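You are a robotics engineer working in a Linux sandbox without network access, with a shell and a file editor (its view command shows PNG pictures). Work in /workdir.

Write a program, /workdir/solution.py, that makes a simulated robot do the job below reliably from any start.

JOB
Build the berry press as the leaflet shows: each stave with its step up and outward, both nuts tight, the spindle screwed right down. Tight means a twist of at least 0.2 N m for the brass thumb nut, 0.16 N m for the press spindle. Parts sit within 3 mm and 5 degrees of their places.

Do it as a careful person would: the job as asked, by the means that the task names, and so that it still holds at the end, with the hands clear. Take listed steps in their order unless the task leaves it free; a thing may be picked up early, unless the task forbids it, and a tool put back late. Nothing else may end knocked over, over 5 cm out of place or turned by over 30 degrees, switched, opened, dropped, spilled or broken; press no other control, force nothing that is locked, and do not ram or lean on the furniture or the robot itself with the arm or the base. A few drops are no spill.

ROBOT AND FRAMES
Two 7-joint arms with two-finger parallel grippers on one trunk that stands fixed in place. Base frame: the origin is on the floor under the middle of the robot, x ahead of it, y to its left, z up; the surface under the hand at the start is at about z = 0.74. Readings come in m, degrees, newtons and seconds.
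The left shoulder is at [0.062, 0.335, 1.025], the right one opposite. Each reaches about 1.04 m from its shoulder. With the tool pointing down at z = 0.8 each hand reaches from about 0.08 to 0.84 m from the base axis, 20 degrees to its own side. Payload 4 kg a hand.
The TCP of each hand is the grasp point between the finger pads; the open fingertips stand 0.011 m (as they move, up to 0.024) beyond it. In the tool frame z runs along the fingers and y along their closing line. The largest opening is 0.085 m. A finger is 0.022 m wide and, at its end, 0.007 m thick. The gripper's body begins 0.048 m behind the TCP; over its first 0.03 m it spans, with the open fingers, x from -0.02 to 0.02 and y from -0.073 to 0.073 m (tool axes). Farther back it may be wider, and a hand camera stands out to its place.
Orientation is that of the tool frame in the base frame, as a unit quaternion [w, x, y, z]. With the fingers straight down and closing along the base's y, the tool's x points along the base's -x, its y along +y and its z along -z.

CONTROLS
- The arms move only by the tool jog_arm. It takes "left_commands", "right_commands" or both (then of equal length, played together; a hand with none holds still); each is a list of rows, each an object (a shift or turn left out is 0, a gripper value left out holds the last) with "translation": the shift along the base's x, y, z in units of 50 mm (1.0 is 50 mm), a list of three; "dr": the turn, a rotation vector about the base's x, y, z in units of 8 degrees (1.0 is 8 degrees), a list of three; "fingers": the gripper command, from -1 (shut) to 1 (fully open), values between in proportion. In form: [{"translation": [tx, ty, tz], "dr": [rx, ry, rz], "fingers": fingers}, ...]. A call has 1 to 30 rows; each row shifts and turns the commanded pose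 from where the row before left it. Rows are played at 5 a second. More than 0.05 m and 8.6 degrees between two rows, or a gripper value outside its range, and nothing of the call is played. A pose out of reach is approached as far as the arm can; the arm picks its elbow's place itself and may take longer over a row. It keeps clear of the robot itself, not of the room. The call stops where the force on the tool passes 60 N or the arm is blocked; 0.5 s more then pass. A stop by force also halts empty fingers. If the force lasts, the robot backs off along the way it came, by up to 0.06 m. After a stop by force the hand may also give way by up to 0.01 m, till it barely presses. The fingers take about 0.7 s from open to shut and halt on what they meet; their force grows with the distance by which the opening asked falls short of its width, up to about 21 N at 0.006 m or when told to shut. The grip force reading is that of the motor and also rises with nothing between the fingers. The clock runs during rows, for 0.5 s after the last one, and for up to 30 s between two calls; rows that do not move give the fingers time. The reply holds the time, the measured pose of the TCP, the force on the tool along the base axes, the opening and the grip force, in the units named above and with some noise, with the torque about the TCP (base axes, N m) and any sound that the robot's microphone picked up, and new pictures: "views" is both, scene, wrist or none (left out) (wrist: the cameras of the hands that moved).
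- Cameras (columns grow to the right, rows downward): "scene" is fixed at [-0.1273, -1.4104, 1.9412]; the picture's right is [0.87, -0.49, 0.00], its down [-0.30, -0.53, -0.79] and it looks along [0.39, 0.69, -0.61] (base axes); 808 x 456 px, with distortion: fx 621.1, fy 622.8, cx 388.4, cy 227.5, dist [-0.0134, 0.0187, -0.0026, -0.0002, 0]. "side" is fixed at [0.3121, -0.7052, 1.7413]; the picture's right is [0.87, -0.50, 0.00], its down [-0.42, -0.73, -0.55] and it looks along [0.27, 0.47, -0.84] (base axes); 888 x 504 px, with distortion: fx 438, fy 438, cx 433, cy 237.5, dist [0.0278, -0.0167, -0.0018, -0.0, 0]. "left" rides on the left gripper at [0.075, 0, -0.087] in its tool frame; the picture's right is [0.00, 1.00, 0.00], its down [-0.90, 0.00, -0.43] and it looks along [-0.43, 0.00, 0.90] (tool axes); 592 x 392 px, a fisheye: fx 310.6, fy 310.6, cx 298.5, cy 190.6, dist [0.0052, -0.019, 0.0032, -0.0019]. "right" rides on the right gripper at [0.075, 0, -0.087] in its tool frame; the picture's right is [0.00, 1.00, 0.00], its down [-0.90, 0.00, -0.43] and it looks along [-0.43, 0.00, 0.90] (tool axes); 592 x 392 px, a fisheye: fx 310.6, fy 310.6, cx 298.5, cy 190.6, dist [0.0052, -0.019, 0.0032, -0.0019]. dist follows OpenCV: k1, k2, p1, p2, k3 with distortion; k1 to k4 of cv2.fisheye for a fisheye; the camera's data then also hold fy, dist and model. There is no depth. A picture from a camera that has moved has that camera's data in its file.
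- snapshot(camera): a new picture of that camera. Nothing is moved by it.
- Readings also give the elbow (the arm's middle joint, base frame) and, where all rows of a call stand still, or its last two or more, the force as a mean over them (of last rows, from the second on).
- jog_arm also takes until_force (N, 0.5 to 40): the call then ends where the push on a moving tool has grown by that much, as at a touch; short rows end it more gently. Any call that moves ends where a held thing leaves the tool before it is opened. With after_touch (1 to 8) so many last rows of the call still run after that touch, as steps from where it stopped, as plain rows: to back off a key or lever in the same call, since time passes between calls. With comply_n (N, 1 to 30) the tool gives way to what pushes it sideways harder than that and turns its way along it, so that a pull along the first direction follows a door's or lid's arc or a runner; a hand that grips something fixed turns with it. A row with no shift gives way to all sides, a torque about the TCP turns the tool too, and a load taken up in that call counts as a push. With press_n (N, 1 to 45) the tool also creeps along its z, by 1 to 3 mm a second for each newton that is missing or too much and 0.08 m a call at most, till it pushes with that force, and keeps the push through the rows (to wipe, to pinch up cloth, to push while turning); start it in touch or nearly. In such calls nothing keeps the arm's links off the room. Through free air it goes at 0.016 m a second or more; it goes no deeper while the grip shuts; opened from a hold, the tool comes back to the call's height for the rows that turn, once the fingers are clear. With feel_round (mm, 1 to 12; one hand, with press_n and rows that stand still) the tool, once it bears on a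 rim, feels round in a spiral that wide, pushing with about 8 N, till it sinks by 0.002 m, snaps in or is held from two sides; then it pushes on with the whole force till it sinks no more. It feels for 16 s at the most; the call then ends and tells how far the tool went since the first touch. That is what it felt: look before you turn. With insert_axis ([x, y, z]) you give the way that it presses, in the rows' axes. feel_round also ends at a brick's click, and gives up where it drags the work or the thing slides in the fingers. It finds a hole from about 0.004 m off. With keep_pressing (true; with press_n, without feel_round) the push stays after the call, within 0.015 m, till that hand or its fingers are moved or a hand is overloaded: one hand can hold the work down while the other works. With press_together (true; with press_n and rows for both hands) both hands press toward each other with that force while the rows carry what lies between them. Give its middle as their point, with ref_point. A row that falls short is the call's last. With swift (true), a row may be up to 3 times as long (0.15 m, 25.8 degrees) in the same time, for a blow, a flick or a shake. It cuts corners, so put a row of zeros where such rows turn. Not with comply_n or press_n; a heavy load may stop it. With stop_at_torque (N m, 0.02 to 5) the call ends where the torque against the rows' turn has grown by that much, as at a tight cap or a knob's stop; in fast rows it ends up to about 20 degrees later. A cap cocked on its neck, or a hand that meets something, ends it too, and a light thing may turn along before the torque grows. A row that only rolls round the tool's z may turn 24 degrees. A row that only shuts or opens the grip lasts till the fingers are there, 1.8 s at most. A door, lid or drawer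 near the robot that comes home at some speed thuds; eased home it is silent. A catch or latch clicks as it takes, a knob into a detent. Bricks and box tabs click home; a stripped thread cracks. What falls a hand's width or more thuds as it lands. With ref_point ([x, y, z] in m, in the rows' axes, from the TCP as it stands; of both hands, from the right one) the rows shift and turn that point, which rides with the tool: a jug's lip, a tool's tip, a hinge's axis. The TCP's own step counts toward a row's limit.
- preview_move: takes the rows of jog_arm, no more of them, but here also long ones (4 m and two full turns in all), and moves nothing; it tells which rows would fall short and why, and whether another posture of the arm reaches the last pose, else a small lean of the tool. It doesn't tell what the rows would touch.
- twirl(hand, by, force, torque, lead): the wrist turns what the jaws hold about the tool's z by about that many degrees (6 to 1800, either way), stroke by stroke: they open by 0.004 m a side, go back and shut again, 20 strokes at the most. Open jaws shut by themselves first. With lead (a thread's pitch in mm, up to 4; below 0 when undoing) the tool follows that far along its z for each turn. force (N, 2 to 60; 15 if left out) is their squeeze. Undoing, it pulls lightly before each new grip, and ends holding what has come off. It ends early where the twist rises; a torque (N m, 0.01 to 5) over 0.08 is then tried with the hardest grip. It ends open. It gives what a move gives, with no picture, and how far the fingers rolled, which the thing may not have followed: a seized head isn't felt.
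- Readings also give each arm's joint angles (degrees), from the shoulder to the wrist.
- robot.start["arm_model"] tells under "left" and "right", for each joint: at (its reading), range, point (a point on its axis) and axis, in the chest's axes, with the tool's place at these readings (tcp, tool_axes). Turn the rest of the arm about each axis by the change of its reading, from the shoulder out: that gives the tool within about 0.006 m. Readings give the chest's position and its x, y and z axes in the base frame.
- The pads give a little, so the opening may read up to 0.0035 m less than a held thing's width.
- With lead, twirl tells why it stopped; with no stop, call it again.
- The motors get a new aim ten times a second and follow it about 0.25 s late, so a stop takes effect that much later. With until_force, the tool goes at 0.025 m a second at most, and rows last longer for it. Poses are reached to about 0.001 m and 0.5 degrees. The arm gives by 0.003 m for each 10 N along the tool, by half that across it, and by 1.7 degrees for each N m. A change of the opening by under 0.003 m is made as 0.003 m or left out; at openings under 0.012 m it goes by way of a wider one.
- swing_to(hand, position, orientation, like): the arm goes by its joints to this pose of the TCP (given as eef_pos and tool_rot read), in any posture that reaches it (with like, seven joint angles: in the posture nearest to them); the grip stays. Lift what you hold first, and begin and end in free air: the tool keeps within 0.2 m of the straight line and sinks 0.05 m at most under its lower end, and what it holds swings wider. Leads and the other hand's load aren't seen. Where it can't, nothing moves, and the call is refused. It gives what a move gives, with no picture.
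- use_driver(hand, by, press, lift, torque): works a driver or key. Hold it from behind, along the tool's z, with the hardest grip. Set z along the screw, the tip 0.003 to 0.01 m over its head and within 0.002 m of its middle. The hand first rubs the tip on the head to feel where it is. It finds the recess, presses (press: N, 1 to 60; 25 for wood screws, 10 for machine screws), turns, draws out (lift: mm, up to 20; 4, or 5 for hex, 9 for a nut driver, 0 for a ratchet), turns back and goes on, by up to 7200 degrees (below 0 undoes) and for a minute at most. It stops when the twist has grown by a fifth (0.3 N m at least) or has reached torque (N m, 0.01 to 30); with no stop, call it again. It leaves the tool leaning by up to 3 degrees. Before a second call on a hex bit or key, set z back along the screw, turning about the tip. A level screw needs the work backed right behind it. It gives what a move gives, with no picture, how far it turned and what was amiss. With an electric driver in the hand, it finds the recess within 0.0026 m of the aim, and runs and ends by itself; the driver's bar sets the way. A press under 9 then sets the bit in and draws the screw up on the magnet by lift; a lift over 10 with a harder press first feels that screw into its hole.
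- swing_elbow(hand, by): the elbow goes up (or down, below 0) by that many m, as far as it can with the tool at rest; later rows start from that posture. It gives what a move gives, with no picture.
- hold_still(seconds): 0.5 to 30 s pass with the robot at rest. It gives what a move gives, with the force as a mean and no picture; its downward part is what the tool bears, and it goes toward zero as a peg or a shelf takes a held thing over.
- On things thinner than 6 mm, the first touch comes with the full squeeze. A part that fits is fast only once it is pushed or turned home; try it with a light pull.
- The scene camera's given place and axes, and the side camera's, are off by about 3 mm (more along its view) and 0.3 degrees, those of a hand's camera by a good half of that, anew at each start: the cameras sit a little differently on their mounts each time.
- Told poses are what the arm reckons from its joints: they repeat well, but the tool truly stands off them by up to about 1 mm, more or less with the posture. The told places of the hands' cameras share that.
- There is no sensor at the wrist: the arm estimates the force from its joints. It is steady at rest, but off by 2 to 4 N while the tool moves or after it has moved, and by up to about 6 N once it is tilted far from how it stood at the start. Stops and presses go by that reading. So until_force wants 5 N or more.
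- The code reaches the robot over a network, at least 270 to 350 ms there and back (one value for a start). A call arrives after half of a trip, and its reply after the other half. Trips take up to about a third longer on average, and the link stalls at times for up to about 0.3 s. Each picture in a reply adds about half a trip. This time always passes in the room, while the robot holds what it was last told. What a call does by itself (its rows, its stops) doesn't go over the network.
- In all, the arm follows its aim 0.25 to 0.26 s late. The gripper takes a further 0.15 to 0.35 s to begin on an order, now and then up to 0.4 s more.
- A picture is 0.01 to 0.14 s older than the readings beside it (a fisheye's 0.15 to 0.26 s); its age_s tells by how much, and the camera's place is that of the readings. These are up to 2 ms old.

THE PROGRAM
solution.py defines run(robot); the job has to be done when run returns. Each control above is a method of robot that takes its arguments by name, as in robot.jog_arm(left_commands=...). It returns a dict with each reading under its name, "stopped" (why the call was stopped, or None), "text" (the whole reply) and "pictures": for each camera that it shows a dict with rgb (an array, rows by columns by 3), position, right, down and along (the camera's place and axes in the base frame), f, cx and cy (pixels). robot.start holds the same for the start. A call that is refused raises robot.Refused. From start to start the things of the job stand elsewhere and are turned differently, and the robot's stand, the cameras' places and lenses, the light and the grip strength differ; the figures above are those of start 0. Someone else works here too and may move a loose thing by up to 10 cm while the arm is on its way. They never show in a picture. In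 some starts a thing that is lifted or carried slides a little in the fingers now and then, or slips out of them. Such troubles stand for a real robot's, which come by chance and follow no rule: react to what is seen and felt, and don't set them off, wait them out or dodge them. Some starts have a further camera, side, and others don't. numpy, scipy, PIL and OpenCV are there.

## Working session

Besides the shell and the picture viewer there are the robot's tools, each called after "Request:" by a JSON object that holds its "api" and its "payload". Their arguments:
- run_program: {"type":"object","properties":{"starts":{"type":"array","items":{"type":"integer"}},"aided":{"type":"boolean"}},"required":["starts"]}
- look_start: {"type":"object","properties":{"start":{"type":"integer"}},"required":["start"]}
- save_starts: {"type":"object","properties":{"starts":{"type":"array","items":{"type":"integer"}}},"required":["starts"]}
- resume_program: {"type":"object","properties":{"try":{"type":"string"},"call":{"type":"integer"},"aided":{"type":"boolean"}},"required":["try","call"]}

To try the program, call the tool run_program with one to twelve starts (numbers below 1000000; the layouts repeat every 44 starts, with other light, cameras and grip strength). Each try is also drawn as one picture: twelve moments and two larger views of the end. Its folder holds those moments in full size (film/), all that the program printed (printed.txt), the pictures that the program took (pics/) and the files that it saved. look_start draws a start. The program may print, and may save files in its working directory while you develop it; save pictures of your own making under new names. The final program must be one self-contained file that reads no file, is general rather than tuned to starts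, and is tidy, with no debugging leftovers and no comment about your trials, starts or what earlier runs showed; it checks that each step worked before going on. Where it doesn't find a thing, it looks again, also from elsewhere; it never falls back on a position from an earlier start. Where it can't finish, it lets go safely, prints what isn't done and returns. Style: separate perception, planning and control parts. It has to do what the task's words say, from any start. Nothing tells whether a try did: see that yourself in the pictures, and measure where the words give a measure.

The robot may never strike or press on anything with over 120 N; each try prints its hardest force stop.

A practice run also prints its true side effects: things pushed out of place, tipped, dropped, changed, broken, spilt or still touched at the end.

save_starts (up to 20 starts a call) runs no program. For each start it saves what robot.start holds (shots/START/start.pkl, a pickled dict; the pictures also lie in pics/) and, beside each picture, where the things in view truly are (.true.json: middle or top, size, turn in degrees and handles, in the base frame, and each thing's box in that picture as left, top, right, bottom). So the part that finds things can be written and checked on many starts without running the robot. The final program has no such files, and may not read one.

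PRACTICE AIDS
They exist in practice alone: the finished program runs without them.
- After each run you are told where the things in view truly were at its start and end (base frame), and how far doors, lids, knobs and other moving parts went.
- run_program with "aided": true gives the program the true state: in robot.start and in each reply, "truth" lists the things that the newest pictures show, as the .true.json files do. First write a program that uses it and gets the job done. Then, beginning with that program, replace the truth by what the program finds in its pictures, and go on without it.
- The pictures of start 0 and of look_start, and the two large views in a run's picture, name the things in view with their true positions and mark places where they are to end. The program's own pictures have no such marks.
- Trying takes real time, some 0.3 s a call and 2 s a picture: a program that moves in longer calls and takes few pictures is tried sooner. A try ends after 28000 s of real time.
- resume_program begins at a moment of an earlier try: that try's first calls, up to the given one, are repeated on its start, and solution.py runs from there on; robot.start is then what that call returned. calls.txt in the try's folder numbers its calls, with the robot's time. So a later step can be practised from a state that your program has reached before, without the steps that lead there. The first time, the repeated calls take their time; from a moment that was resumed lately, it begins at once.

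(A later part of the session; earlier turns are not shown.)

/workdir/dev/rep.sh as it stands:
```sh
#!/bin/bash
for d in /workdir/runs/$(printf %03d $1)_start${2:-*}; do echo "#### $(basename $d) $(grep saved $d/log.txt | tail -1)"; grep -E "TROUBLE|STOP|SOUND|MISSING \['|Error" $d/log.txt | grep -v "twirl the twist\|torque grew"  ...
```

Request:
{"api": "run_program", "payload": {"starts": [55]}}

```text
start 55: the program ran to its end; ended at 2148 s after 894 calls; force stops 0; side effects: none; picture: runs/065_start55/film.png
truly, at the start (base frame, m): press base middle [0.667, -0.07, 0.836], turned -2.0 degrees; juice pan middle [0.646, 0.168, 0.755], turned 5.0 degrees; basket stave middle [0.618, -0.319, 0.792], turned -59.0 degrees; basket stave middle [0.64, -0.355, 0.792], turned -59.0 degrees; basket stave middle [0.661, -0.391, 0.792], turned -59.0 degrees; basket stave middle [0.682, -0.428, 0.792], turned -59.0 degrees; basket stave middle [0.704, -0.464, 0.792], turned -59.0 degrees; basket stave middle [0.663, -0.293, 0.792], turned -59.0 degrees; basket stave middle [0.684, -0.329, 0.792], turned -59.0 degrees; basket stave middle [0.706, -0.365, 0.792], turned -59.0 degrees; basket stave middle [0.727, -0.401, 0.792], turned -59.0 degrees; basket stave middle [0.748, -0.437, 0.792], turned -59.0 degrees; green hoop middle [0.871, 0.401, 0.748], turned -86.0 degrees; press stamp middle [0.468, 0.144, 0.788], turned 169.0 degrees; press post middle [0.455, -0.028, 0.802], turned 170.0 degrees; press post middle [0.554, 0.411, 0.802], turned 147.0 degrees
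truly, at the end (base frame, m): press base middle [0.511, -0.039, 0.836], turned 68.0 degrees; juice pan middle [0.526, -0.044, 0.783], turned 67.0 degrees; basket stave middle [0.515, 0.005, 0.819], turned 175.0 degrees; basket stave middle [0.488, 0.0, 0.819], turned -149.0 degrees; basket stave middle [0.468, -0.048, 0.819], turned -77.0 degrees; basket stave middle [0.507, -0.082, 0.819], turned -5.0 degrees; basket stave middle [0.551, -0.055, 0.819], turned 67.0 degrees; basket stave middle [0.47, -0.02, 0.819], turned -113.0 degrees; basket stave middle [0.482, -0.072, 0.819], turned -41.0 degrees; basket stave middle [0.534, -0.075, 0.819], turned 31.0 degrees; basket stave middle [0.553, -0.028, 0.819], turned 103.0 degrees; basket stave middle [0.539, -0.005, 0.819], turned 140.0 degrees; green hoop middle [0.51, -0.039, 0.855], turned -111.0 degrees; press stamp middle [0.511, -0.038, 0.838], turned 144.0 degrees; press post middle [0.549, 0.053, 0.83], turned -148.0 degrees; press post middle [0.472, -0.132, 0.83], turned 61.0 degrees
Trouble: the right hand stopped in row 3 (right hand): the held thing left the tool; the commanded pose is now the measured one.
The press is built.
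```

View /workdir/runs/065_start55/film.png

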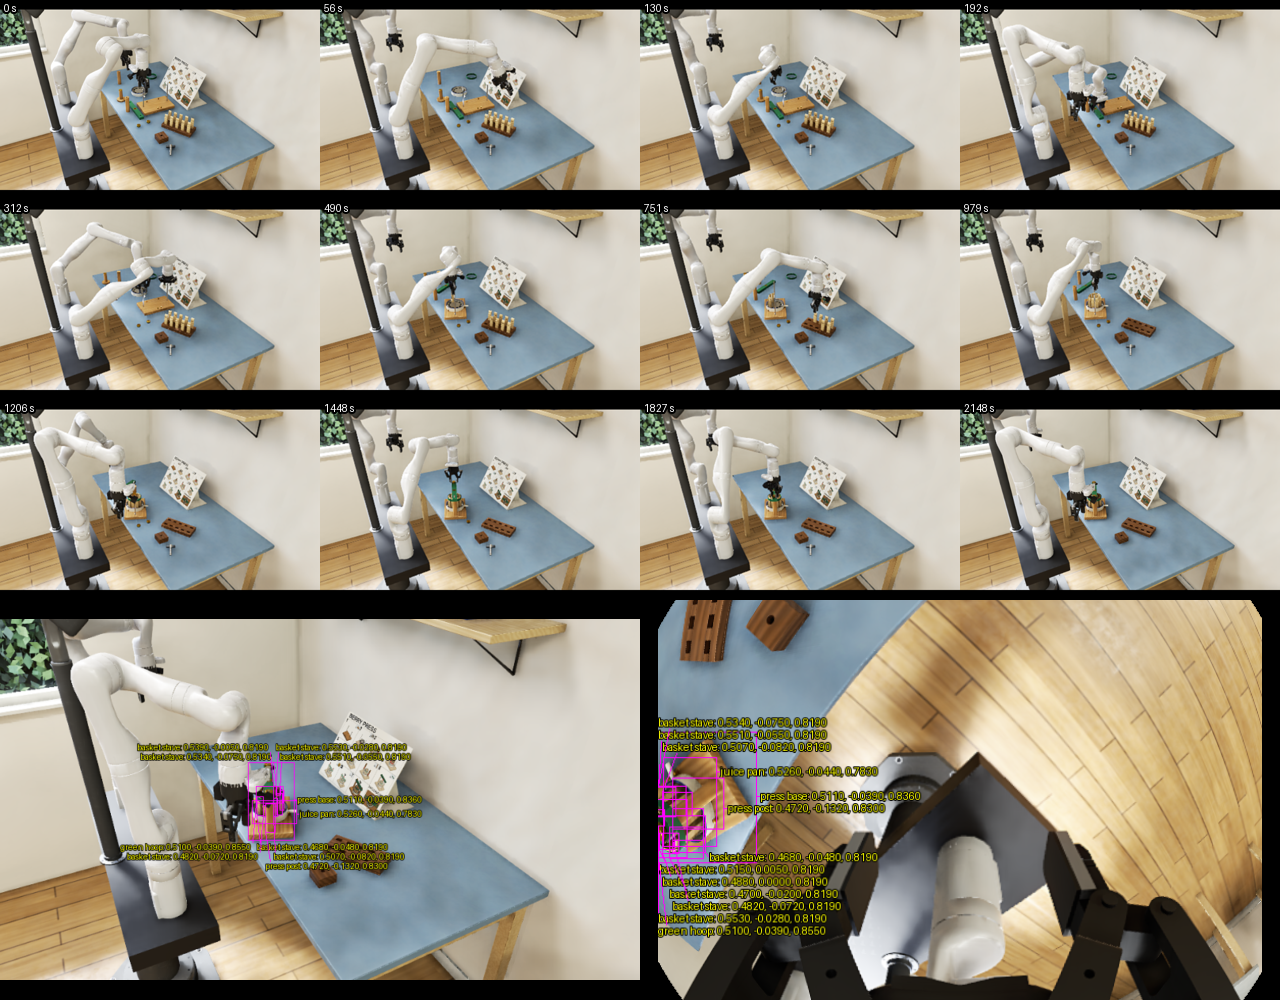

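```bash
cd /workdir; N=20 dev/rep.sh 65; tail -32 runs/065_start55/log.txt | cut -c1-170
```

```text
#### 065_start55 [890] saved 24 clock 2134.2 real 1241
[228] STOP jog_arm stopped in row 3 (right hand): the held thing left the tool
[228] TROUBLE the right hand stopped in row 3 (right hand): the held thing left the tool < go fit_stave obtain take move
[255] survey  MISSING ['stave 2']
[822] settle 2 [-2.2 -1.6  0.9] [-0.5  0.2 -0.4] [ 1.9  0.4 -0.6]
[826] locate_on_axis spindle 1 [0.2 0.6 0.3][0.  0.  0.1] 1.03 248 <measure_on_thread
[829] settle 2 [-2.1 -2.2  1.5] [0.4 0.1 0.7] [ 2.8  1.3 -1.1]
[833] locate_on_axis spindle 1 [-0.2 -0.6  0.2][0.  0.  0.3] 1.04 247 <measure_on_thread
[835] settle 0 [-0.2 -0.2 -0.2] [-0.2 -0.2 -0.2] [0. 0. 0.]
[839] locate_on_axis spindle 1 [0.2 0.6 0.1][ 0.   0.  -0.4] 0.92 248 <measure_on_thread
[840] settle 0 [-0.3  0.4  0.6] [-0.3  0.4  0.6] [0. 0. 0.]
[844] locate_on_axis spindle 1 [-0.2 -0.5 -0.2][ 0.   0.  -0.4] 0.94 247 <measure_on_thread
[845] settle 0 [ 0.2 -0.2  0.1] [ 0.2 -0.2  0.1] [0. 0. 0.]
[849] locate_on_axis spindle 1 [ 0.2  0.6 -0. ][0.  0.  0.5] 0.99 248 <measure_on_thread
[851] settle 1 [-0.6  0.3  0.3] [ 0.3 -0.3  0.5] [ 0.6 -0.3 -0.2]
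[855] locate_on_axis spindle 1 [-0.2 -0.6  0.4][ 0.   0.  -0.7] 0.85 246 <measure_on_thread
[857] settle 1 [-1.3  0.1  1.6] [-0.2  0.1  0.6] [ 1.2 -0.1 -1. ]
[863] locate_on_axis spindle 1 [0.1 0.5 0.1][ 0.  0. -0.] 0.83 246 <measure_on_thread
[866] settle 2 [-2.  -0.3  1.9] [ 0.2 -0.1  0.6] [ 2.5 -0.2 -1.1]
[868] STOP jog_arm stopped in row 5 (right hand): the torque grew by the amount asked; the commanded pose is now the measured one
[870] twist -0.11
[872] twist -0.26
[873] locate_on_axis spindle 1 [-0.2 -0.2 -0.2][ 0.   0.  -0.3] 1.09 247 <measure_on_thread
[874] settle 0 [-0.2 -0.1 -0.4] [-0.2 -0.1 -0.4] [0. 0. 0.]
[876] STOP jog_arm stopped in row 3 (right hand): the torque grew by the amount asked; the commanded pose is now the measured one
[878] twist 0.07
[880] twist -0.17
[881] locate_on_axis spindle 1 [-0.2 -0.1 -0.3][ 0.   0.  -0.4] 0.97 247 <measure_on_thread
[882] settle 0 [-0.2 -0.1 -0.1] [-0.2 -0.1 -0.1] [0. 0. 0.]
[884] STOP jog_arm stopped in row 2 (right hand): the torque grew by the amount asked; the commanded pose is now the measured one
[886] twist 0.19
[888] twist -0.1
[889] locate_on_axis spindle 1 [-0.3 -0.2  0.1][0.  0.  0.7] 1.00 248 <measure_on_thread
[890] saved 24 clock 2134.2 real 1241
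[891] touch [0. 0. 0.] False went 0.0 [0.2399 0.4999 1.0801 y44.7 t179.7] [-0.9  0.4 -1. ]
[892] touch [0. 0. 0.] False went 0.0 [0.5108 -0.0387 1.0079 y102.2 t179.8] [-0.4  0.6 -2.4]
```

Request:
{"api": "run_program", "payload": {"starts": [44,46,47,48,49,50,51,52,53,54,56,58]}}

```text
start 44: the program ran to its end; ended at 2628 s after 1141 calls; force stops 0; side effects: none; picture: runs/066_start44/film.png
truly, at the start (base frame, m): press base middle [0.694, -0.103, 0.836], turned -90.0 degrees; juice pan middle [0.614, 0.151, 0.755], turned -87.0 degrees; basket stave middle [0.602, -0.279, 0.792], turned -90.0 degrees; basket stave middle [0.602, -0.321, 0.792], turned -90.0 degrees; basket stave middle [0.602, -0.363, 0.792], turned -90.0 degrees; basket stave middle [0.602, -0.405, 0.792], turned -90.0 degrees; basket stave middle [0.602, -0.447, 0.792], turned -90.0 degrees; basket stave middle [0.654, -0.279, 0.792], turned -90.0 degrees; basket stave middle [0.654, -0.321, 0.792], turned -90.0 degrees; basket stave middle [0.654, -0.363, 0.792], turned -90.0 degrees; basket stave middle [0.654, -0.405, 0.792], turned -90.0 degrees; basket stave middle [0.654, -0.447, 0.792], turned -90.0 degrees; green hoop middle [0.887, 0.249, 0.748], turned -174.0 degrees; press stamp middle [0.466, 0.092, 0.788], turned 159.0 degrees; press post middle [0.462, -0.045, 0.802], turned -164.0 degrees; press post middle [0.452, 0.262, 0.802], turned 46.0 degrees
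truly, at the end (base frame, m): press base middle [0.481, -0.043, 0.836], turned -90.0 degrees; juice pan middle [0.466, -0.044, 0.783], turned -88.0 degrees; basket stave middle [0.527, -0.042, 0.819], turned 92.0 degrees; basket stave middle [0.498, -0.085, 0.819], turned 19.0 degrees; basket stave middle [0.519, -0.068, 0.819], turned 56.0 degrees; basket stave middle [0.517, -0.016, 0.819], turned 128.0 degrees; basket stave middle [0.495, -0.001, 0.819], turned 164.0 degrees; basket stave middle [0.439, -0.044, 0.819], turned -88.0 degrees; basket stave middle [0.468, -0.002, 0.819], turned -160.0 degrees; basket stave middle [0.446, -0.018, 0.819], turned -124.0 degrees; basket stave middle [0.448, -0.07, 0.819], turned -53.0 degrees; basket stave middle [0.47, -0.085, 0.819], turned -16.0 degrees; green hoop middle [0.484, -0.043, 0.855], turned 66.0 degrees; press stamp middle [0.484, -0.042, 0.838], turned 154.0 degrees; press post middle [0.481, -0.143, 0.83], turned -164.0 degrees; press post middle [0.482, 0.057, 0.83], turned 15.0 degrees
Trouble: the right hand stopped in row 1 (right hand): the held thing left the tool; the commanded pose is now the measured one.
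Trouble: the left hand falls short of its aim.
Trouble: the stamp is not seen where it was.
Trouble: the beam does not go all the way down.
The press is built.

start 46: the program ran to its end; ended at 2433 s after 1020 calls; force stops 0; side effects: none; picture: runs/066_start46/film.png
truly, at the start (base frame, m): press base middle [0.616, 0.005, 0.836], turned -95.0 degrees; juice pan middle [0.658, 0.254, 0.755], turned -78.0 degrees; basket stave middle [0.571, -0.181, 0.792], turned -88.0 degrees; basket stave middle [0.573, -0.223, 0.792], turned -88.0 degrees; basket stave middle [0.575, -0.264, 0.792], turned -88.0 degrees; basket stave middle [0.576, -0.306, 0.792], turned -88.0 degrees; basket stave middle [0.578, -0.348, 0.792], turned -88.0 degrees; basket stave middle [0.623, -0.178, 0.792], turned -88.0 degrees; basket stave middle [0.625, -0.22, 0.792], turned -88.0 degrees; basket stave middle [0.627, -0.262, 0.792], turned -88.0 degrees; basket stave middle [0.628, -0.304, 0.792], turned -88.0 degrees; basket stave middle [0.63, -0.346, 0.792], turned -88.0 degrees; green hoop middle [0.7, 0.45, 0.748], turned -144.0 degrees; press stamp middle [0.45, 0.348, 0.788], turned -135.0 degrees; press post middle [0.452, 0.49, 0.802], turned 146.0 degrees; press post middle [0.598, 0.475, 0.802], turned -95.0 degrees
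truly, at the end (base frame, m): press base middle [0.451, 0.041, 0.836], turned -80.0 degrees; juice pan middle [0.435, 0.037, 0.783], turned -79.0 degrees; basket stave middle [0.457, 0.084, 0.819], turned 173.0 degrees; basket stave middle [0.482, 0.072, 0.819], turned 137.0 degrees; basket stave middle [0.494, 0.049, 0.819], turned 101.0 degrees; basket stave middle [0.473, 0.002, 0.819], turned 29.0 degrees; basket stave middle [0.491, 0.022, 0.819], turned 65.0 degrees; basket stave middle [0.445, -0.003, 0.819], turned -7.0 degrees; basket stave middle [0.421, 0.009, 0.819], turned -43.0 degrees; basket stave middle [0.408, 0.033, 0.819], turned -79.0 degrees; basket stave middle [0.431, 0.079, 0.819], turned -151.0 degrees; basket stave middle [0.412, 0.06, 0.819], turned -115.0 degrees; green hoop middle [0.451, 0.04, 0.855], turned 166.0 degrees; press stamp middle [0.451, 0.041, 0.838], turned 172.0 degrees; press post middle [0.469, -0.057, 0.83], turned 64.0 degrees; press post middle [0.433, 0.139, 0.83], turned -133.0 degrees
Trouble: the left hand stopped in row 6 (left hand): the held thing left the tool; the commanded pose is now the measured one.
Trouble: the right hand stopped in row 4 (right hand): the held thing left the tool; the commanded pose is now the measured one.
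The press is built.

start 47: the program ran to its end; ended at 2204 s after 957 calls; force stops 0; side effects: none; picture: runs/066_start47/film.png
truly, at the start (base frame, m): press base middle [0.681, -0.037, 0.836], turned -89.0 degrees; juice pan middle [0.691, 0.207, 0.755], turned -94.0 degrees; basket stave middle [0.727, -0.24, 0.792], turned -120.0 degrees; basket stave middle [0.705, -0.276, 0.792], turned -120.0 degrees; basket stave middle [0.684, -0.313, 0.792], turned -120.0 degrees; basket stave middle [0.663, -0.349, 0.792], turned -120.0 degrees; basket stave middle [0.642, -0.385, 0.792], turned -120.0 degrees; basket stave middle [0.772, -0.267, 0.792], turned -120.0 degrees; basket stave middle [0.75, -0.303, 0.792], turned -120.0 degrees; basket stave middle [0.729, -0.339, 0.792], turned -120.0 degrees; basket stave middle [0.708, -0.375, 0.792], turned -120.0 degrees; basket stave middle [0.686, -0.411, 0.792], turned -120.0 degrees; green hoop middle [0.738, 0.393, 0.748], turned -81.0 degrees; press stamp middle [0.455, 0.146, 0.788], turned 3.0 degrees; press post middle [0.499, 0.349, 0.802], turned 20.0 degrees; press post middle [0.563, 0.166, 0.802], turned 78.0 degrees
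truly, at the end (base frame, m): press base middle [0.478, 0.001, 0.836], turned -89.0 degrees; juice pan middle [0.461, 0.004, 0.783], turned -89.0 degrees; basket stave middle [0.433, 0.004, 0.819], turned -89.0 degrees; basket stave middle [0.491, 0.046, 0.819], turned 164.0 degrees; basket stave middle [0.521, 0.006, 0.819], turned 91.0 degrees; basket stave middle [0.514, -0.021, 0.819], turned 55.0 degrees; basket stave middle [0.492, -0.037, 0.819], turned 19.0 degrees; basket stave middle [0.465, -0.038, 0.819], turned -17.0 degrees; basket stave middle [0.442, -0.022, 0.819], turned -53.0 degrees; basket stave middle [0.441, 0.03, 0.819], turned -125.0 degrees; basket stave middle [0.463, 0.046, 0.819], turned -161.0 degrees; basket stave middle [0.513, 0.031, 0.819], turned 127.0 degrees; green hoop middle [0.477, 0.003, 0.855], turned -83.0 degrees; press stamp middle [0.476, 0.005, 0.838], turned 1.0 degrees; press post middle [0.479, -0.099, 0.83], turned -70.0 degrees; press post middle [0.477, 0.102, 0.83], turned 38.0 degrees
Trouble: the beam is not seen where it was.
The press is built.

start 48: the program ran to its end; ended at 2327 s after 925 calls; force stops 0; side effects: none; picture: runs/066_start48/film.png
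truly, at the start (base frame, m): press base middle [0.571, -0.156, 0.836], turned -6.0 degrees; juice pan middle [0.595, 0.103, 0.755], turned -142.0 degrees; basket stave middle [0.566, -0.338, 0.792], turned -83.0 degrees; basket stave middle [0.571, -0.38, 0.792], turned -83.0 degrees; basket stave middle [0.577, -0.421, 0.792], turned -83.0 degrees; basket stave middle [0.582, -0.463, 0.792], turned -83.0 degrees; basket stave middle [0.588, -0.504, 0.792], turned -83.0 degrees; basket stave middle [0.618, -0.331, 0.792], turned -83.0 degrees; basket stave middle [0.623, -0.373, 0.792], turned -83.0 degrees; basket stave middle [0.628, -0.414, 0.792], turned -83.0 degrees; basket stave middle [0.634, -0.456, 0.792], turned -83.0 degrees; basket stave middle [0.639, -0.498, 0.792], turned -83.0 degrees; green hoop middle [0.534, 0.313, 0.748], turned 41.0 degrees; press stamp middle [0.367, 0.056, 0.788], turned 119.0 degrees; press post middle [0.356, 0.211, 0.802], turned 100.0 degrees; press post middle [0.397, 0.272, 0.802], turned -153.0 degrees
truly, at the end (base frame, m): press base middle [0.441, -0.08, 0.836], turned 24.0 degrees; juice pan middle [0.447, -0.094, 0.783], turned 24.0 degrees; basket stave middle [0.473, -0.05, 0.819], turned 132.0 degrees; basket stave middle [0.45, -0.036, 0.819], turned 168.0 degrees; basket stave middle [0.423, -0.039, 0.819], turned -156.0 degrees; basket stave middle [0.403, -0.057, 0.819], turned -120.0 degrees; basket stave middle [0.397, -0.083, 0.819], turned -84.0 degrees; basket stave middle [0.408, -0.108, 0.819], turned -48.0 degrees; basket stave middle [0.432, -0.122, 0.819], turned -12.0 degrees; basket stave middle [0.458, -0.119, 0.819], turned 24.0 degrees; basket stave middle [0.478, -0.101, 0.819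], turned 60.0 degrees; basket stave middle [0.484, -0.075, 0.819], turned 96.0 degrees; green hoop middle [0.442, -0.078, 0.855], turned 6.0 degrees; press stamp middle [0.442, -0.077, 0.838], turned 139.0 degrees; press post middle [0.533, -0.039, 0.83], turned 152.0 degrees; press post middle [0.349, -0.119, 0.83], turned 45.0 degrees
Trouble: the right hand stopped in row 3 (right hand): the held thing left the tool; the commanded pose is now the measured one.
Trouble: the right hand falls short of its aim.
Trouble: the fingers did not get hold of the nut 1.
The press is built.

start 49: the program ran to its end; ended at 2357 s after 969 calls; force stops 0; side effects: none; picture: runs/066_start49/film.png
truly, at the start (base frame, m): press base middle [0.575, 0.033, 0.836], turned -92.0 degrees; juice pan middle [0.543, 0.298, 0.755], turned -95.0 degrees; basket stave middle [0.564, -0.144, 0.792], turned -96.0 degrees; basket stave middle [0.559, -0.186, 0.792], turned -96.0 degrees; basket stave middle [0.555, -0.227, 0.792], turned -96.0 degrees; basket stave middle [0.55, -0.269, 0.792], turned -96.0 degrees; basket stave middle [0.546, -0.311, 0.792], turned -96.0 degrees; basket stave middle [0.616, -0.15, 0.792], turned -96.0 degrees; basket stave middle [0.611, -0.191, 0.792], turned -96.0 degrees; basket stave middle [0.607, -0.233, 0.792], turned -96.0 degrees; basket stave middle [0.602, -0.275, 0.792], turned -96.0 degrees; basket stave middle [0.598, -0.317, 0.792], turned -96.0 degrees; green hoop middle [0.598, 0.473, 0.748], turned 63.0 degrees; press stamp middle [0.378, 0.372, 0.788], turned -66.0 degrees; press post middle [0.424, 0.213, 0.802], turned -5.0 degrees; press post middle [0.414, 0.455, 0.802], turned 87.0 degrees
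truly, at the end (base frame, m): press base middle [0.421, 0.041, 0.836], turned -93.0 degrees; juice pan middle [0.406, 0.042, 0.783], turned -93.0 degrees; basket stave middle [0.438, 0.082, 0.819], turned 159.0 degrees; basket stave middle [0.459, 0.065, 0.819], turned 123.0 degrees; basket stave middle [0.466, 0.039, 0.819], turned 87.0 degrees; basket stave middle [0.456, 0.014, 0.819], turned 51.0 degrees; basket stave middle [0.434, -0.001, 0.819], turned 15.0 degrees; basket stave middle [0.406, 0.0, 0.819], turned -21.0 degrees; basket stave middle [0.385, 0.017, 0.819], turned -57.0 degrees; basket stave middle [0.379, 0.043, 0.819], turned -93.0 degrees; basket stave middle [0.388, 0.068, 0.819], turned -129.0 degrees; basket stave middle [0.411, 0.083, 0.819], turned -164.0 degrees; green hoop middle [0.423, 0.042, 0.855], turned 5.0 degrees; press stamp middle [0.422, 0.041, 0.838], turned -99.0 degrees; press post middle [0.427, 0.14, 0.83], turned -10.0 degrees; press post middle [0.416, -0.059, 0.83], turned 4.0 degrees
Trouble: the right hand stopped in row 4 (right hand): the held thing left the tool; the commanded pose is now the measured one.
The press is built.

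start 50: the program ran to its end; ended at 2064 s after 855 calls; force stops 0; side effects: none; picture: runs/066_start50/film.png
truly, at the start (base frame, m): press base middle [0.601, -0.04, 0.836], turned -85.0 degrees; juice pan middle [0.619, 0.194, 0.755], turned -85.0 degrees; basket stave middle [0.589, -0.281, 0.792], turned -101.0 degrees; basket stave middle [0.581, -0.322, 0.792], turned -101.0 degrees; basket stave middle [0.572, -0.363, 0.792], turned -101.0 degrees; basket stave middle [0.564, -0.404, 0.792], turned -101.0 degrees; basket stave middle [0.556, -0.446, 0.792], turned -101.0 degrees; basket stave middle [0.64, -0.291, 0.792], turned -101.0 degrees; basket stave middle [0.632, -0.332, 0.792], turned -101.0 degrees; basket stave middle [0.623, -0.374, 0.792], turned -101.0 degrees; basket stave middle [0.615, -0.415, 0.792], turned -101.0 degrees; basket stave middle [0.607, -0.456, 0.792], turned -101.0 degrees; green hoop middle [0.426, 0.401, 0.748], turned 94.0 degrees; press stamp middle [0.362, 0.205, 0.788], turned 84.0 degrees; press post middle [0.449, 0.216, 0.802], turned 70.0 degrees; press post middle [0.604, 0.333, 0.802], turned -33.0 degrees
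truly, at the end (base frame, m): press base middle [0.457, 0.01, 0.836], turned -85.0 degrees; juice pan middle [0.442, 0.01, 0.783], turned -86.0 degrees; basket stave middle [0.469, 0.054, 0.819], turned 166.0 degrees; basket stave middle [0.492, 0.039, 0.819], turned 130.0 degrees; basket stave middle [0.502, 0.015, 0.819], turned 94.0 degrees; basket stave middle [0.495, -0.012, 0.819], turned 58.0 degrees; basket stave middle [0.475, -0.029, 0.819], turned 22.0 degrees; basket stave middle [0.447, -0.031, 0.819], turned -14.0 degrees; basket stave middle [0.424, -0.017, 0.819], turned -50.0 degrees; basket stave middle [0.414, 0.008, 0.819], turned -86.0 degrees; basket stave middle [0.421, 0.035, 0.819], turned -121.0 degrees; basket stave middle [0.442, 0.052, 0.819], turned -158.0 degrees; green hoop middle [0.458, 0.01, 0.855], turned 36.0 degrees; press stamp middle [0.459, 0.011, 0.838], turned 90.0 degrees; press post middle [0.466, -0.089, 0.83], turned 46.0 degrees; press post middle [0.45, 0.11, 0.83], turned -58.0 degrees
The press is built.

start 51: the program ran to its end; ended at 2942 s after 1237 calls; force stops 0; side effects: none; picture: runs/066_start51/film.png
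truly, at the start (base frame, m): press base middle [0.701, -0.073, 0.836], turned -94.0 degrees; juice pan middle [0.632, 0.181, 0.755], turned -71.0 degrees; basket stave middle [0.717, -0.275, 0.792], turned -73.0 degrees; basket stave middle [0.73, -0.315, 0.792], turned -73.0 degrees; basket stave middle [0.742, -0.355, 0.792], turned -73.0 degrees; basket stave middle [0.755, -0.395, 0.792], turned -73.0 degrees; basket stave middle [0.767, -0.435, 0.792], turned -73.0 degrees; basket stave middle [0.767, -0.259, 0.792], turned -73.0 degrees; basket stave middle [0.779, -0.299, 0.792], turned -73.0 degrees; basket stave middle [0.792, -0.339, 0.792], turned -73.0 degrees; basket stave middle [0.804, -0.38, 0.792], turned -73.0 degrees; basket stave middle [0.817, -0.42, 0.792], turned -73.0 degrees; green hoop middle [0.776, 0.371, 0.748], turned 33.0 degrees; press stamp middle [0.484, -0.016, 0.788], turned 150.0 degrees; press post middle [0.527, 0.413, 0.802], turned -78.0 degrees; press post middle [0.564, 0.325, 0.802], turned 9.0 degrees
truly, at the end (base frame, m): press base middle [0.531, -0.018, 0.836], turned -94.0 degrees; juice pan middle [0.514, -0.016, 0.783], turned -94.0 degrees; basket stave middle [0.541, -0.059, 0.819], turned 14.0 degrees; basket stave middle [0.564, -0.045, 0.819], turned 50.0 degrees; basket stave middle [0.574, -0.02, 0.819], turned 86.0 degrees; basket stave middle [0.567, 0.007, 0.819], turned 122.0 degrees; basket stave middle [0.521, 0.026, 0.819], turned -166.0 degrees; basket stave middle [0.547, 0.024, 0.819], turned 159.0 degrees; basket stave middle [0.497, 0.012, 0.819], turned -130.0 degrees; basket stave middle [0.486, -0.013, 0.819], turned -94.0 degrees; basket stave middle [0.493, -0.04, 0.819], turned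 -58.0 degrees; basket stave middle [0.514, -0.058, 0.819], turned -22.0 degrees; green hoop middle [0.53, -0.018, 0.855], turned 90.0 degrees; press stamp middle [0.529, -0.017, 0.838], turned 112.0 degrees; press post middle [0.524, -0.119, 0.83], turned -146.0 degrees; press post middle [0.537, 0.081, 0.83], turned -21.0 degrees
Trouble: the stamp is not seen where it was.
Trouble: the beam has not been found.
Trouble: the beam is not seen in the fingers.
The press is built.

start 52: the program ran to its end; ended at 2268 s after 893 calls; force stops 0; side effects: none; picture: runs/066_start52/film.png
truly, at the start (base frame, m): press base middle [0.598, -0.088, 0.836], turned -92.0 degrees; juice pan middle [0.624, 0.125, 0.755], turned -90.0 degrees; basket stave middle [0.61, -0.29, 0.792], turned -96.0 degrees; basket stave middle [0.605, -0.332, 0.792], turned -96.0 degrees; basket stave middle [0.6, -0.373, 0.792], turned -96.0 degrees; basket stave middle [0.595, -0.415, 0.792], turned -96.0 degrees; basket stave middle [0.591, -0.457, 0.792], turned -96.0 degrees; basket stave middle [0.661, -0.296, 0.792], turned -96.0 degrees; basket stave middle [0.657, -0.337, 0.792], turned -96.0 degrees; basket stave middle [0.652, -0.379, 0.792], turned -96.0 degrees; basket stave middle [0.647, -0.421, 0.792], turned -96.0 degrees; basket stave middle [0.642, -0.463, 0.792], turned -96.0 degrees; green hoop middle [0.75, 0.389, 0.748], turned 172.0 degrees; press stamp middle [0.469, 0.189, 0.788], turned -43.0 degrees; press post middle [0.757, 0.159, 0.802], turned 139.0 degrees; press post middle [0.661, 0.281, 0.802], turned -170.0 degrees
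truly, at the end (base frame, m): press base middle [0.441, -0.021, 0.836], turned -92.0 degrees; juice pan middle [0.426, -0.02, 0.783], turned -92.0 degrees; basket stave middle [0.458, 0.02, 0.819], turned 160.0 degrees; basket stave middle [0.486, -0.023, 0.819], turned 87.0 degrees; basket stave middle [0.454, -0.063, 0.819], turned 16.0 degrees; basket stave middle [0.476, -0.048, 0.819], turned 51.0 degrees; basket stave middle [0.478, 0.003, 0.82], turned 124.0 degrees; basket stave middle [0.427, -0.062, 0.82], turned -21.0 degrees; basket stave middle [0.398, -0.019, 0.819], turned -93.0 degrees; basket stave middle [0.43, 0.021, 0.819], turned -165.0 degrees; basket stave middle [0.407, 0.007, 0.819], turned -129.0 degrees; basket stave middle [0.406, -0.045, 0.819], turned -56.0 degrees; green hoop middle [0.443, -0.02, 0.855], turned 81.0 degrees; press stamp middle [0.442, -0.021, 0.838], turned -46.0 degrees; press post middle [0.444, 0.079, 0.83], turned 105.0 degrees; press post middle [0.437, -0.121, 0.83], turned 127.0 degrees
Trouble: the nut 2 has slipped out of the fingers.
Trouble: the right hand stopped in row 3 (right hand): the held thing left the tool; the commanded pose is now the measured one.
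The press is built.

start 53: the program ran to its end; ended at 2044 s after 824 calls; force stops 0; side effects: none; picture: runs/066_start53/film.png
truly, at the start (base frame, m): press base middle [0.611, -0.021, 0.836], turned -83.0 degrees; juice pan middle [0.62, 0.232, 0.755], turned -75.0 degrees; basket stave middle [0.569, -0.256, 0.792], turned -79.0 degrees; basket stave middle [0.576, -0.298, 0.792], turned -79.0 degrees; basket stave middle [0.584, -0.339, 0.792], turned -79.0 degrees; basket stave middle [0.592, -0.38, 0.792], turned -79.0 degrees; basket stave middle [0.6, -0.421, 0.792], turned -79.0 degrees; basket stave middle [0.62, -0.247, 0.792], turned -79.0 degrees; basket stave middle [0.627, -0.288, 0.792], turned -79.0 degrees; basket stave middle [0.635, -0.329, 0.792], turned -79.0 degrees; basket stave middle [0.643, -0.37, 0.792], turned -79.0 degrees; basket stave middle [0.651, -0.412, 0.792], turned -79.0 degrees; green hoop middle [0.682, 0.44, 0.748], turned -89.0 degrees; press stamp middle [0.402, 0.247, 0.788], turned -169.0 degrees; press post middle [0.433, 0.424, 0.802], turned 176.0 degrees; press post middle [0.38, 0.047, 0.802], turned -30.0 degrees
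truly, at the end (base frame, m): press base middle [0.454, 0.074, 0.836], turned -69.0 degrees; juice pan middle [0.44, 0.069, 0.783], turned -68.0 degrees; basket stave middle [0.483, 0.041, 0.819], turned 39.0 degrees; basket stave middle [0.497, 0.064, 0.819], turned 75.0 degrees; basket stave middle [0.495, 0.091, 0.819], turned 111.0 degrees; basket stave middle [0.478, 0.112, 0.819], turned 147.0 degrees; basket stave middle [0.452, 0.119, 0.819], turned -176.0 degrees; basket stave middle [0.427, 0.109, 0.819], turned -140.0 degrees; basket stave middle [0.412, 0.086, 0.819], turned -104.0 degrees; basket stave middle [0.413, 0.059, 0.819], turned -68.0 degrees; basket stave middle [0.431, 0.037, 0.819], turned -32.0 degrees; basket stave middle [0.457, 0.031, 0.819], turned 4.0 degrees; green hoop middle [0.455, 0.074, 0.855], turned -127.0 degrees; press stamp middle [0.453, 0.076, 0.838], turned 153.0 degrees; press post middle [0.49, -0.019, 0.83], turned 131.0 degrees; press post middle [0.418, 0.168, 0.83], turned -17.0 degrees
Trouble: the stamp is not seen where it was.
The press is built.

start 54: the program ran to its end; ended at 2228 s after 918 calls; force stops 0; side effects: none; picture: runs/066_start54/film.png
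truly, at the start (base frame, m): press base middle [0.685, -0.007, 0.836], turned -80.0 degrees; juice pan middle [0.655, 0.214, 0.755], turned -92.0 degrees; basket stave middle [0.602, -0.219, 0.792], turned -81.0 degrees; basket stave middle [0.609, -0.261, 0.792], turned -81.0 degrees; basket stave middle [0.616, -0.302, 0.792], turned -81.0 degrees; basket stave middle [0.622, -0.344, 0.792], turned -81.0 degrees; basket stave middle [0.629, -0.385, 0.792], turned -81.0 degrees; basket stave middle [0.654, -0.211, 0.792], turned -81.0 degrees; basket stave middle [0.66, -0.253, 0.792], turned -81.0 degrees; basket stave middle [0.667, -0.294, 0.792], turned -81.0 degrees; basket stave middle [0.674, -0.336, 0.792], turned -81.0 degrees; basket stave middle [0.68, -0.377, 0.792], turned -81.0 degrees; green hoop middle [0.866, 0.296, 0.748], turned -33.0 degrees; press stamp middle [0.495, 0.245, 0.788], turned -13.0 degrees; press post middle [0.534, 0.327, 0.802], turned -77.0 degrees; press post middle [0.741, 0.335, 0.802], turned 109.0 degrees
truly, at the end (base frame, m): press base middle [0.5, 0.019, 0.836], turned -79.0 degrees; juice pan middle [0.485, 0.016, 0.783], turned -79.0 degrees; basket stave middle [0.54, 0.001, 0.819], turned 65.0 degrees; basket stave middle [0.522, -0.019, 0.819], turned 28.0 degrees; basket stave middle [0.544, 0.027, 0.819], turned 101.0 degrees; basket stave middle [0.53, 0.051, 0.819], turned 137.0 degrees; basket stave middle [0.507, 0.062, 0.819], turned 173.0 degrees; basket stave middle [0.461, 0.038, 0.819], turned -115.0 degrees; basket stave middle [0.48, 0.058, 0.819], turned -151.0 degrees; basket stave middle [0.457, 0.011, 0.819], turned -79.0 degrees; basket stave middle [0.471, -0.013, 0.819], turned -43.0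 degrees; basket stave middle [0.496, -0.025, 0.819], turned -7.0 degrees; green hoop middle [0.501, 0.018, 0.855], turned -23.0 degrees; press stamp middle [0.501, 0.018, 0.838], turned -61.0 degrees; press post middle [0.518, -0.079, 0.83], turned -93.0 degrees; press post middle [0.48, 0.117, 0.83], turned 103.0 degrees
Trouble: the pan is not seen where it was.
The press is built.

start 56: the program ran to its end; ended at 2180 s after 890 calls; force stops 0; side effects: none; picture: runs/066_start56/film.png
truly, at the start (base frame, m): press base middle [0.646, 0.033, 0.836], turned -99.0 degrees; juice pan middle [0.699, 0.262, 0.755], turned -90.0 degrees; basket stave middle [0.636, -0.2, 0.792], turned -74.0 degrees; basket stave middle [0.647, -0.24, 0.792], turned -74.0 degrees; basket stave middle [0.659, -0.281, 0.792], turned -74.0 degrees; basket stave middle [0.67, -0.321, 0.792], turned -74.0 degrees; basket stave middle [0.681, -0.362, 0.792], turned -74.0 degrees; basket stave middle [0.686, -0.186, 0.792], turned -74.0 degrees; basket stave middle [0.697, -0.226, 0.792], turned -74.0 degrees; basket stave middle [0.709, -0.267, 0.792], turned -74.0 degrees; basket stave middle [0.72, -0.307, 0.792], turned -74.0 degrees; basket stave middle [0.731, -0.348, 0.792], turned -74.0 degrees; green hoop middle [0.833, 0.475, 0.748], turned 170.0 degrees; press stamp middle [0.54, 0.249, 0.788], turned -12.0 degrees; press post middle [0.439, 0.382, 0.802], turned -23.0 degrees; press post middle [0.56, 0.406, 0.802], turned 162.0 degrees
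truly, at the end (base frame, m): press base middle [0.49, 0.021, 0.836], turned -84.0 degrees; juice pan middle [0.475, 0.019, 0.783], turned -84.0 degrees; basket stave middle [0.509, -0.019, 0.819], turned 24.0 degrees; basket stave middle [0.529, 0.0, 0.819], turned 60.0 degrees; basket stave middle [0.535, 0.026, 0.819], turned 96.0 degrees; basket stave middle [0.524, 0.051, 0.819], turned 132.0 degrees; basket stave middle [0.5, 0.064, 0.819], turned 168.0 degrees; basket stave middle [0.473, 0.062, 0.819], turned -156.0 degrees; basket stave middle [0.453, 0.043, 0.819], turned -120.0 degrees; basket stave middle [0.447, 0.017, 0.819], turned -84.0 degrees; basket stave middle [0.458, -0.008, 0.819], turned -48.0 degrees; basket stave middle [0.481, -0.022, 0.819], turned -12.0 degrees; green hoop middle [0.49, 0.021, 0.855], turned 86.0 degrees; press stamp middle [0.492, 0.02, 0.838], turned -37.0 degrees; press post middle [0.501, -0.079, 0.83], turned -43.0 degrees; press post middle [0.479, 0.12, 0.83], turned 134.0 degrees
Trouble: not seen: spindle.
Trouble: the left hand stopped in row 19 (left hand): the held thing left the tool; the commanded pose is now the measured one.
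The press is built.

start 58: the program ran to its end; ended at 1986 s after 797 calls; force stops 0; side effects: none; picture: runs/066_start58/film.png
truly, at the start (base frame, m): press base middle [0.594, 0.005, 0.836], turned -98.0 degrees; juice pan middle [0.582, 0.231, 0.755], turned -91.0 degrees; basket stave middle [0.622, -0.233, 0.792], turned -109.0 degrees; basket stave middle [0.608, -0.272, 0.792], turned -109.0 degrees; basket stave middle [0.595, -0.312, 0.792], turned -109.0 degrees; basket stave middle [0.581, -0.352, 0.792], turned -109.0 degrees; basket stave middle [0.567, -0.391, 0.792], turned -109.0 degrees; basket stave middle [0.671, -0.25, 0.792], turned -109.0 degrees; basket stave middle [0.658, -0.289, 0.792], turned -109.0 degrees; basket stave middle [0.644, -0.329, 0.792], turned -109.0 degrees; basket stave middle [0.63, -0.369, 0.792], turned -109.0 degrees; basket stave middle [0.616, -0.408, 0.792], turned -109.0 degrees; green hoop middle [0.659, 0.377, 0.748], turned 98.0 degrees; press stamp middle [0.372, 0.301, 0.788], turned -102.0 degrees; press post middle [0.453, 0.259, 0.802], turned -88.0 degrees; press post middle [0.506, 0.386, 0.802], turned 55.0 degrees
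truly, at the end (base frame, m): press base middle [0.481, -0.02, 0.836], turned -98.0 degrees; juice pan middle [0.466, -0.018, 0.783], turned -99.0 degrees; basket stave middle [0.45, 0.011, 0.819], turned -135.0 degrees; basket stave middle [0.521, 0.0, 0.819], turned 117.0 degrees; basket stave middle [0.525, -0.026, 0.819], turned 81.0 degrees; basket stave middle [0.513, -0.051, 0.819], turned 45.0 degrees; basket stave middle [0.489, -0.063, 0.819], turned 9.0 degrees; basket stave middle [0.462, -0.06, 0.819], turned -27.0 degrees; basket stave middle [0.442, -0.04, 0.819], turned -63.0 degrees; basket stave middle [0.439, -0.013, 0.819], turned -99.0 degrees; basket stave middle [0.475, 0.023, 0.819], turned -171.0 degrees; basket stave middle [0.502, 0.019, 0.819], turned 153.0 degrees; green hoop middle [0.482, -0.021, 0.855], turned 57.0 degrees; press stamp middle [0.482, -0.02, 0.838], turned -141.0 degrees; press post middle [0.466, -0.119, 0.83], turned 179.0 degrees; press post middle [0.494, 0.079, 0.83], turned 14.0 degrees
The press is built.
```

```bash
cd /workdir; ls runs/066_start47 | grep -v "^v[0-9]\|^s_"; ls runs/066_start47/film | head -30; cat runs/066_start47/printed.txt | head; grep -n "== step\|locate pan\|locate base\|presence" runs/066_start47/log.txt | cut -c1-150 | head -90
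```

```text
calls.txt
film
film.png
log.txt
pics
printed.txt
solution.py
00_0s.png
01_57s.png
02_137s.png
03_212s.png
04_334s.png
05_513s.png
06_783s.png
07_1018s.png
08_1257s.png
09_1489s.png
10_1847s.png
11_2204s.png
Trouble: the beam is not seen where it was.
The press is built.
1:[0] == step 0 finding the parts
8:[54] == step 1 placing the base
9:[60] locate base 2 [0.4 5.2 0. ][ 0.   0.  -0.1] 0.71 972 <measure
17:[91] == step 1 placing the base
18:[97] locate base 2 [ 0.4 -0.1  0. ][0.  0.  0.2] 0.79 979 <measure
46:[155] locate base 1 [ 0.3 -0.2  0. ][0. 0. 0.] 0.83 560 <measure
54:[175] == step 2 the pan
55:[180] locate base 2 [ 0.9 -0.6  0. ][ 0.   0.  -0.2] 0.79 914 <measure
56:[183] locate pan 1 [-1.2  0.6  0. ][0.  0.  0.2] 1.00 72 <measure
63:[191] locate base 1 [-0.8  0.2  0. ][0.  0.  0.2] 0.81 454 <line_up
67:[197] presence pan 1.00
68:[202] locate base 2 [-0.2  0.2  0. ][0. 0. 0.] 0.82 1060 <measure
69:[202] locate pan 2 [ 0.5 -0.6  0. ][ 0.   0.  -0.2] 1.00 144 <measure
71:[202] == step 3 checking the cameras
75:[217] == step 4 the stave in slot 4
82:[231] locate pan 1 [ 0.2 -0.2  0. ][ 0.   0.  -0.1] 1.00 58 <measure
86:[239] presence stave 0.79
88:[239] == step 5 the stave in slot 5
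95:[252] locate pan 1 [-0.2 -0.5  0. ][0.  0.  0.4] 1.00 56 <measure
99:[259] presence stave 0.69
101:[259] == step 6 the stave in slot 6
108:[270] locate pan 1 [ 0.4 -1.3  0. ][0.  0.  0.7] 1.00 54 <measure
112:[282] presence stave 0.83
114:[282] == step 7 the stave in slot 7
121:[291] locate pan 1 [-0.8  0.1  0. ][0.  0.  0.1] 1.00 48 <measure
125:[303] presence stave 0.70
127:[303] == step 8 the stave in slot 8
134:[312] locate pan 1 [ 0.1 -0.4  0. ][0. 0. 0.] 0.95 44 <measure
138:[324] presence stave 0.79
140:[324] == step 9 the stave in slot 9
147:[337] locate pan 1 [0.3 0.1 0. ][ 0.  0. -0.] 0.98 44 <measure
151:[348] presence stave 0.80
153:[348] == step 10 the stave in slot 10
160:[361] locate pan 1 [0.1 0.2 0. ][0. 0. 0.] 1.00 46 <measure
164:[373] presence stave 0.87
166:[373] == step 11 the stave in slot 1
173:[386] locate pan 1 [0.1 0.  0. ][ 0.   0.  -0.1] 1.00 46 <measure
177:[398] presence stave 0.75
179:[398] == step 12 the stave in slot 2
186:[411] locate pan 1 [0.2 0.2 0. ][ 0.  0. -0.] 1.00 50 <measure
190:[422] presence stave 0.76
192:[422] == step 13 the stave in slot 3
208:[455] locate pan 1 [-0.1 -0.5  0. ][ 0.   0.  -0.4] 1.00 42 <measure
212:[467] presence stave 0.89
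214:[467] == step 14 the hoop
215:[473] locate pan 2 [-0.5  0.7  0. ][0.  0.  0.3] 1.00 144 <measure
223:[483] locate pan 1 [-0.  0.  0.][0.  0.  0.2] 1.00 38 <line_up
228:[494] == step 15 the stamp
229:[499] locate pan 2 [0.1 0.1 0. ][ 0.  0. -0.] 1.00 144 <measure
237:[513] locate pan 1 [-0.6 -0.1  0. ][ 0.   0.  -0.3] 1.00 12 <line_up
241:[522] presence stamp 0.69
243:[522] == step 16 post 1
244:[527] locate base 2 [-0.2  0.4  0. ][ 0.  0. -0.] 0.84 919 <measure
252:[541] locate base 1 [ 0.1 -0.8  0. ][ 0.   0.  -0.2] 0.93 171 <line_up
256:[549] presence post 0.44
258:[549] == step 17 post 2
259:[554] locate base 2 [-0.1 -0.6  0. ][0. 0. 0.] 0.82 625 <measure
267:[564] locate base 1 [0.3 0.1 0. ][0.  0.  0.1] 0.81 290 <line_up
273:[579] presence post 0.62
275:[579] == step 18 the beam
276:[585] locate base 2 [ 0.9 -1.2  0. ][0.  0.  0.1] 0.72 641 <measure
284:[599] locate base 1 [0.  1.9 0. ][ 0.   0.  -0.3] 0.91 244 <line_up
312:[660] == step 19 starting nut 1
313:[665] locate base 2 [-0.7  0.4  0. ][ 0.   0.  -0.1] 0.88 484 <measure
321:[679] locate base 1 [0.1 0.4 0. ][0. 0. 0.] 0.88 168 <line_up
325:[685] locate base 1 [0.2 0.2 0. ][ 0.  0. -0.] 0.78 170 <line_up
339:[719] == step 20 tightening nut 1
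355:[747] == step 21 starting nut 2
356:[752] locate base 2 [1.2 0.8 0. ][ 0.   0.  -0.1] 0.73 603 <measure
364:[762] locate base 1 [-0.1  3.4  0. ][0.  0.  0.1] 0.84 245 <line_up
370:[769] == step 22 tightening nut 2
386:[803] == step 23 starting the spindle
400:[837] == step 24 screwing the spindle down
```

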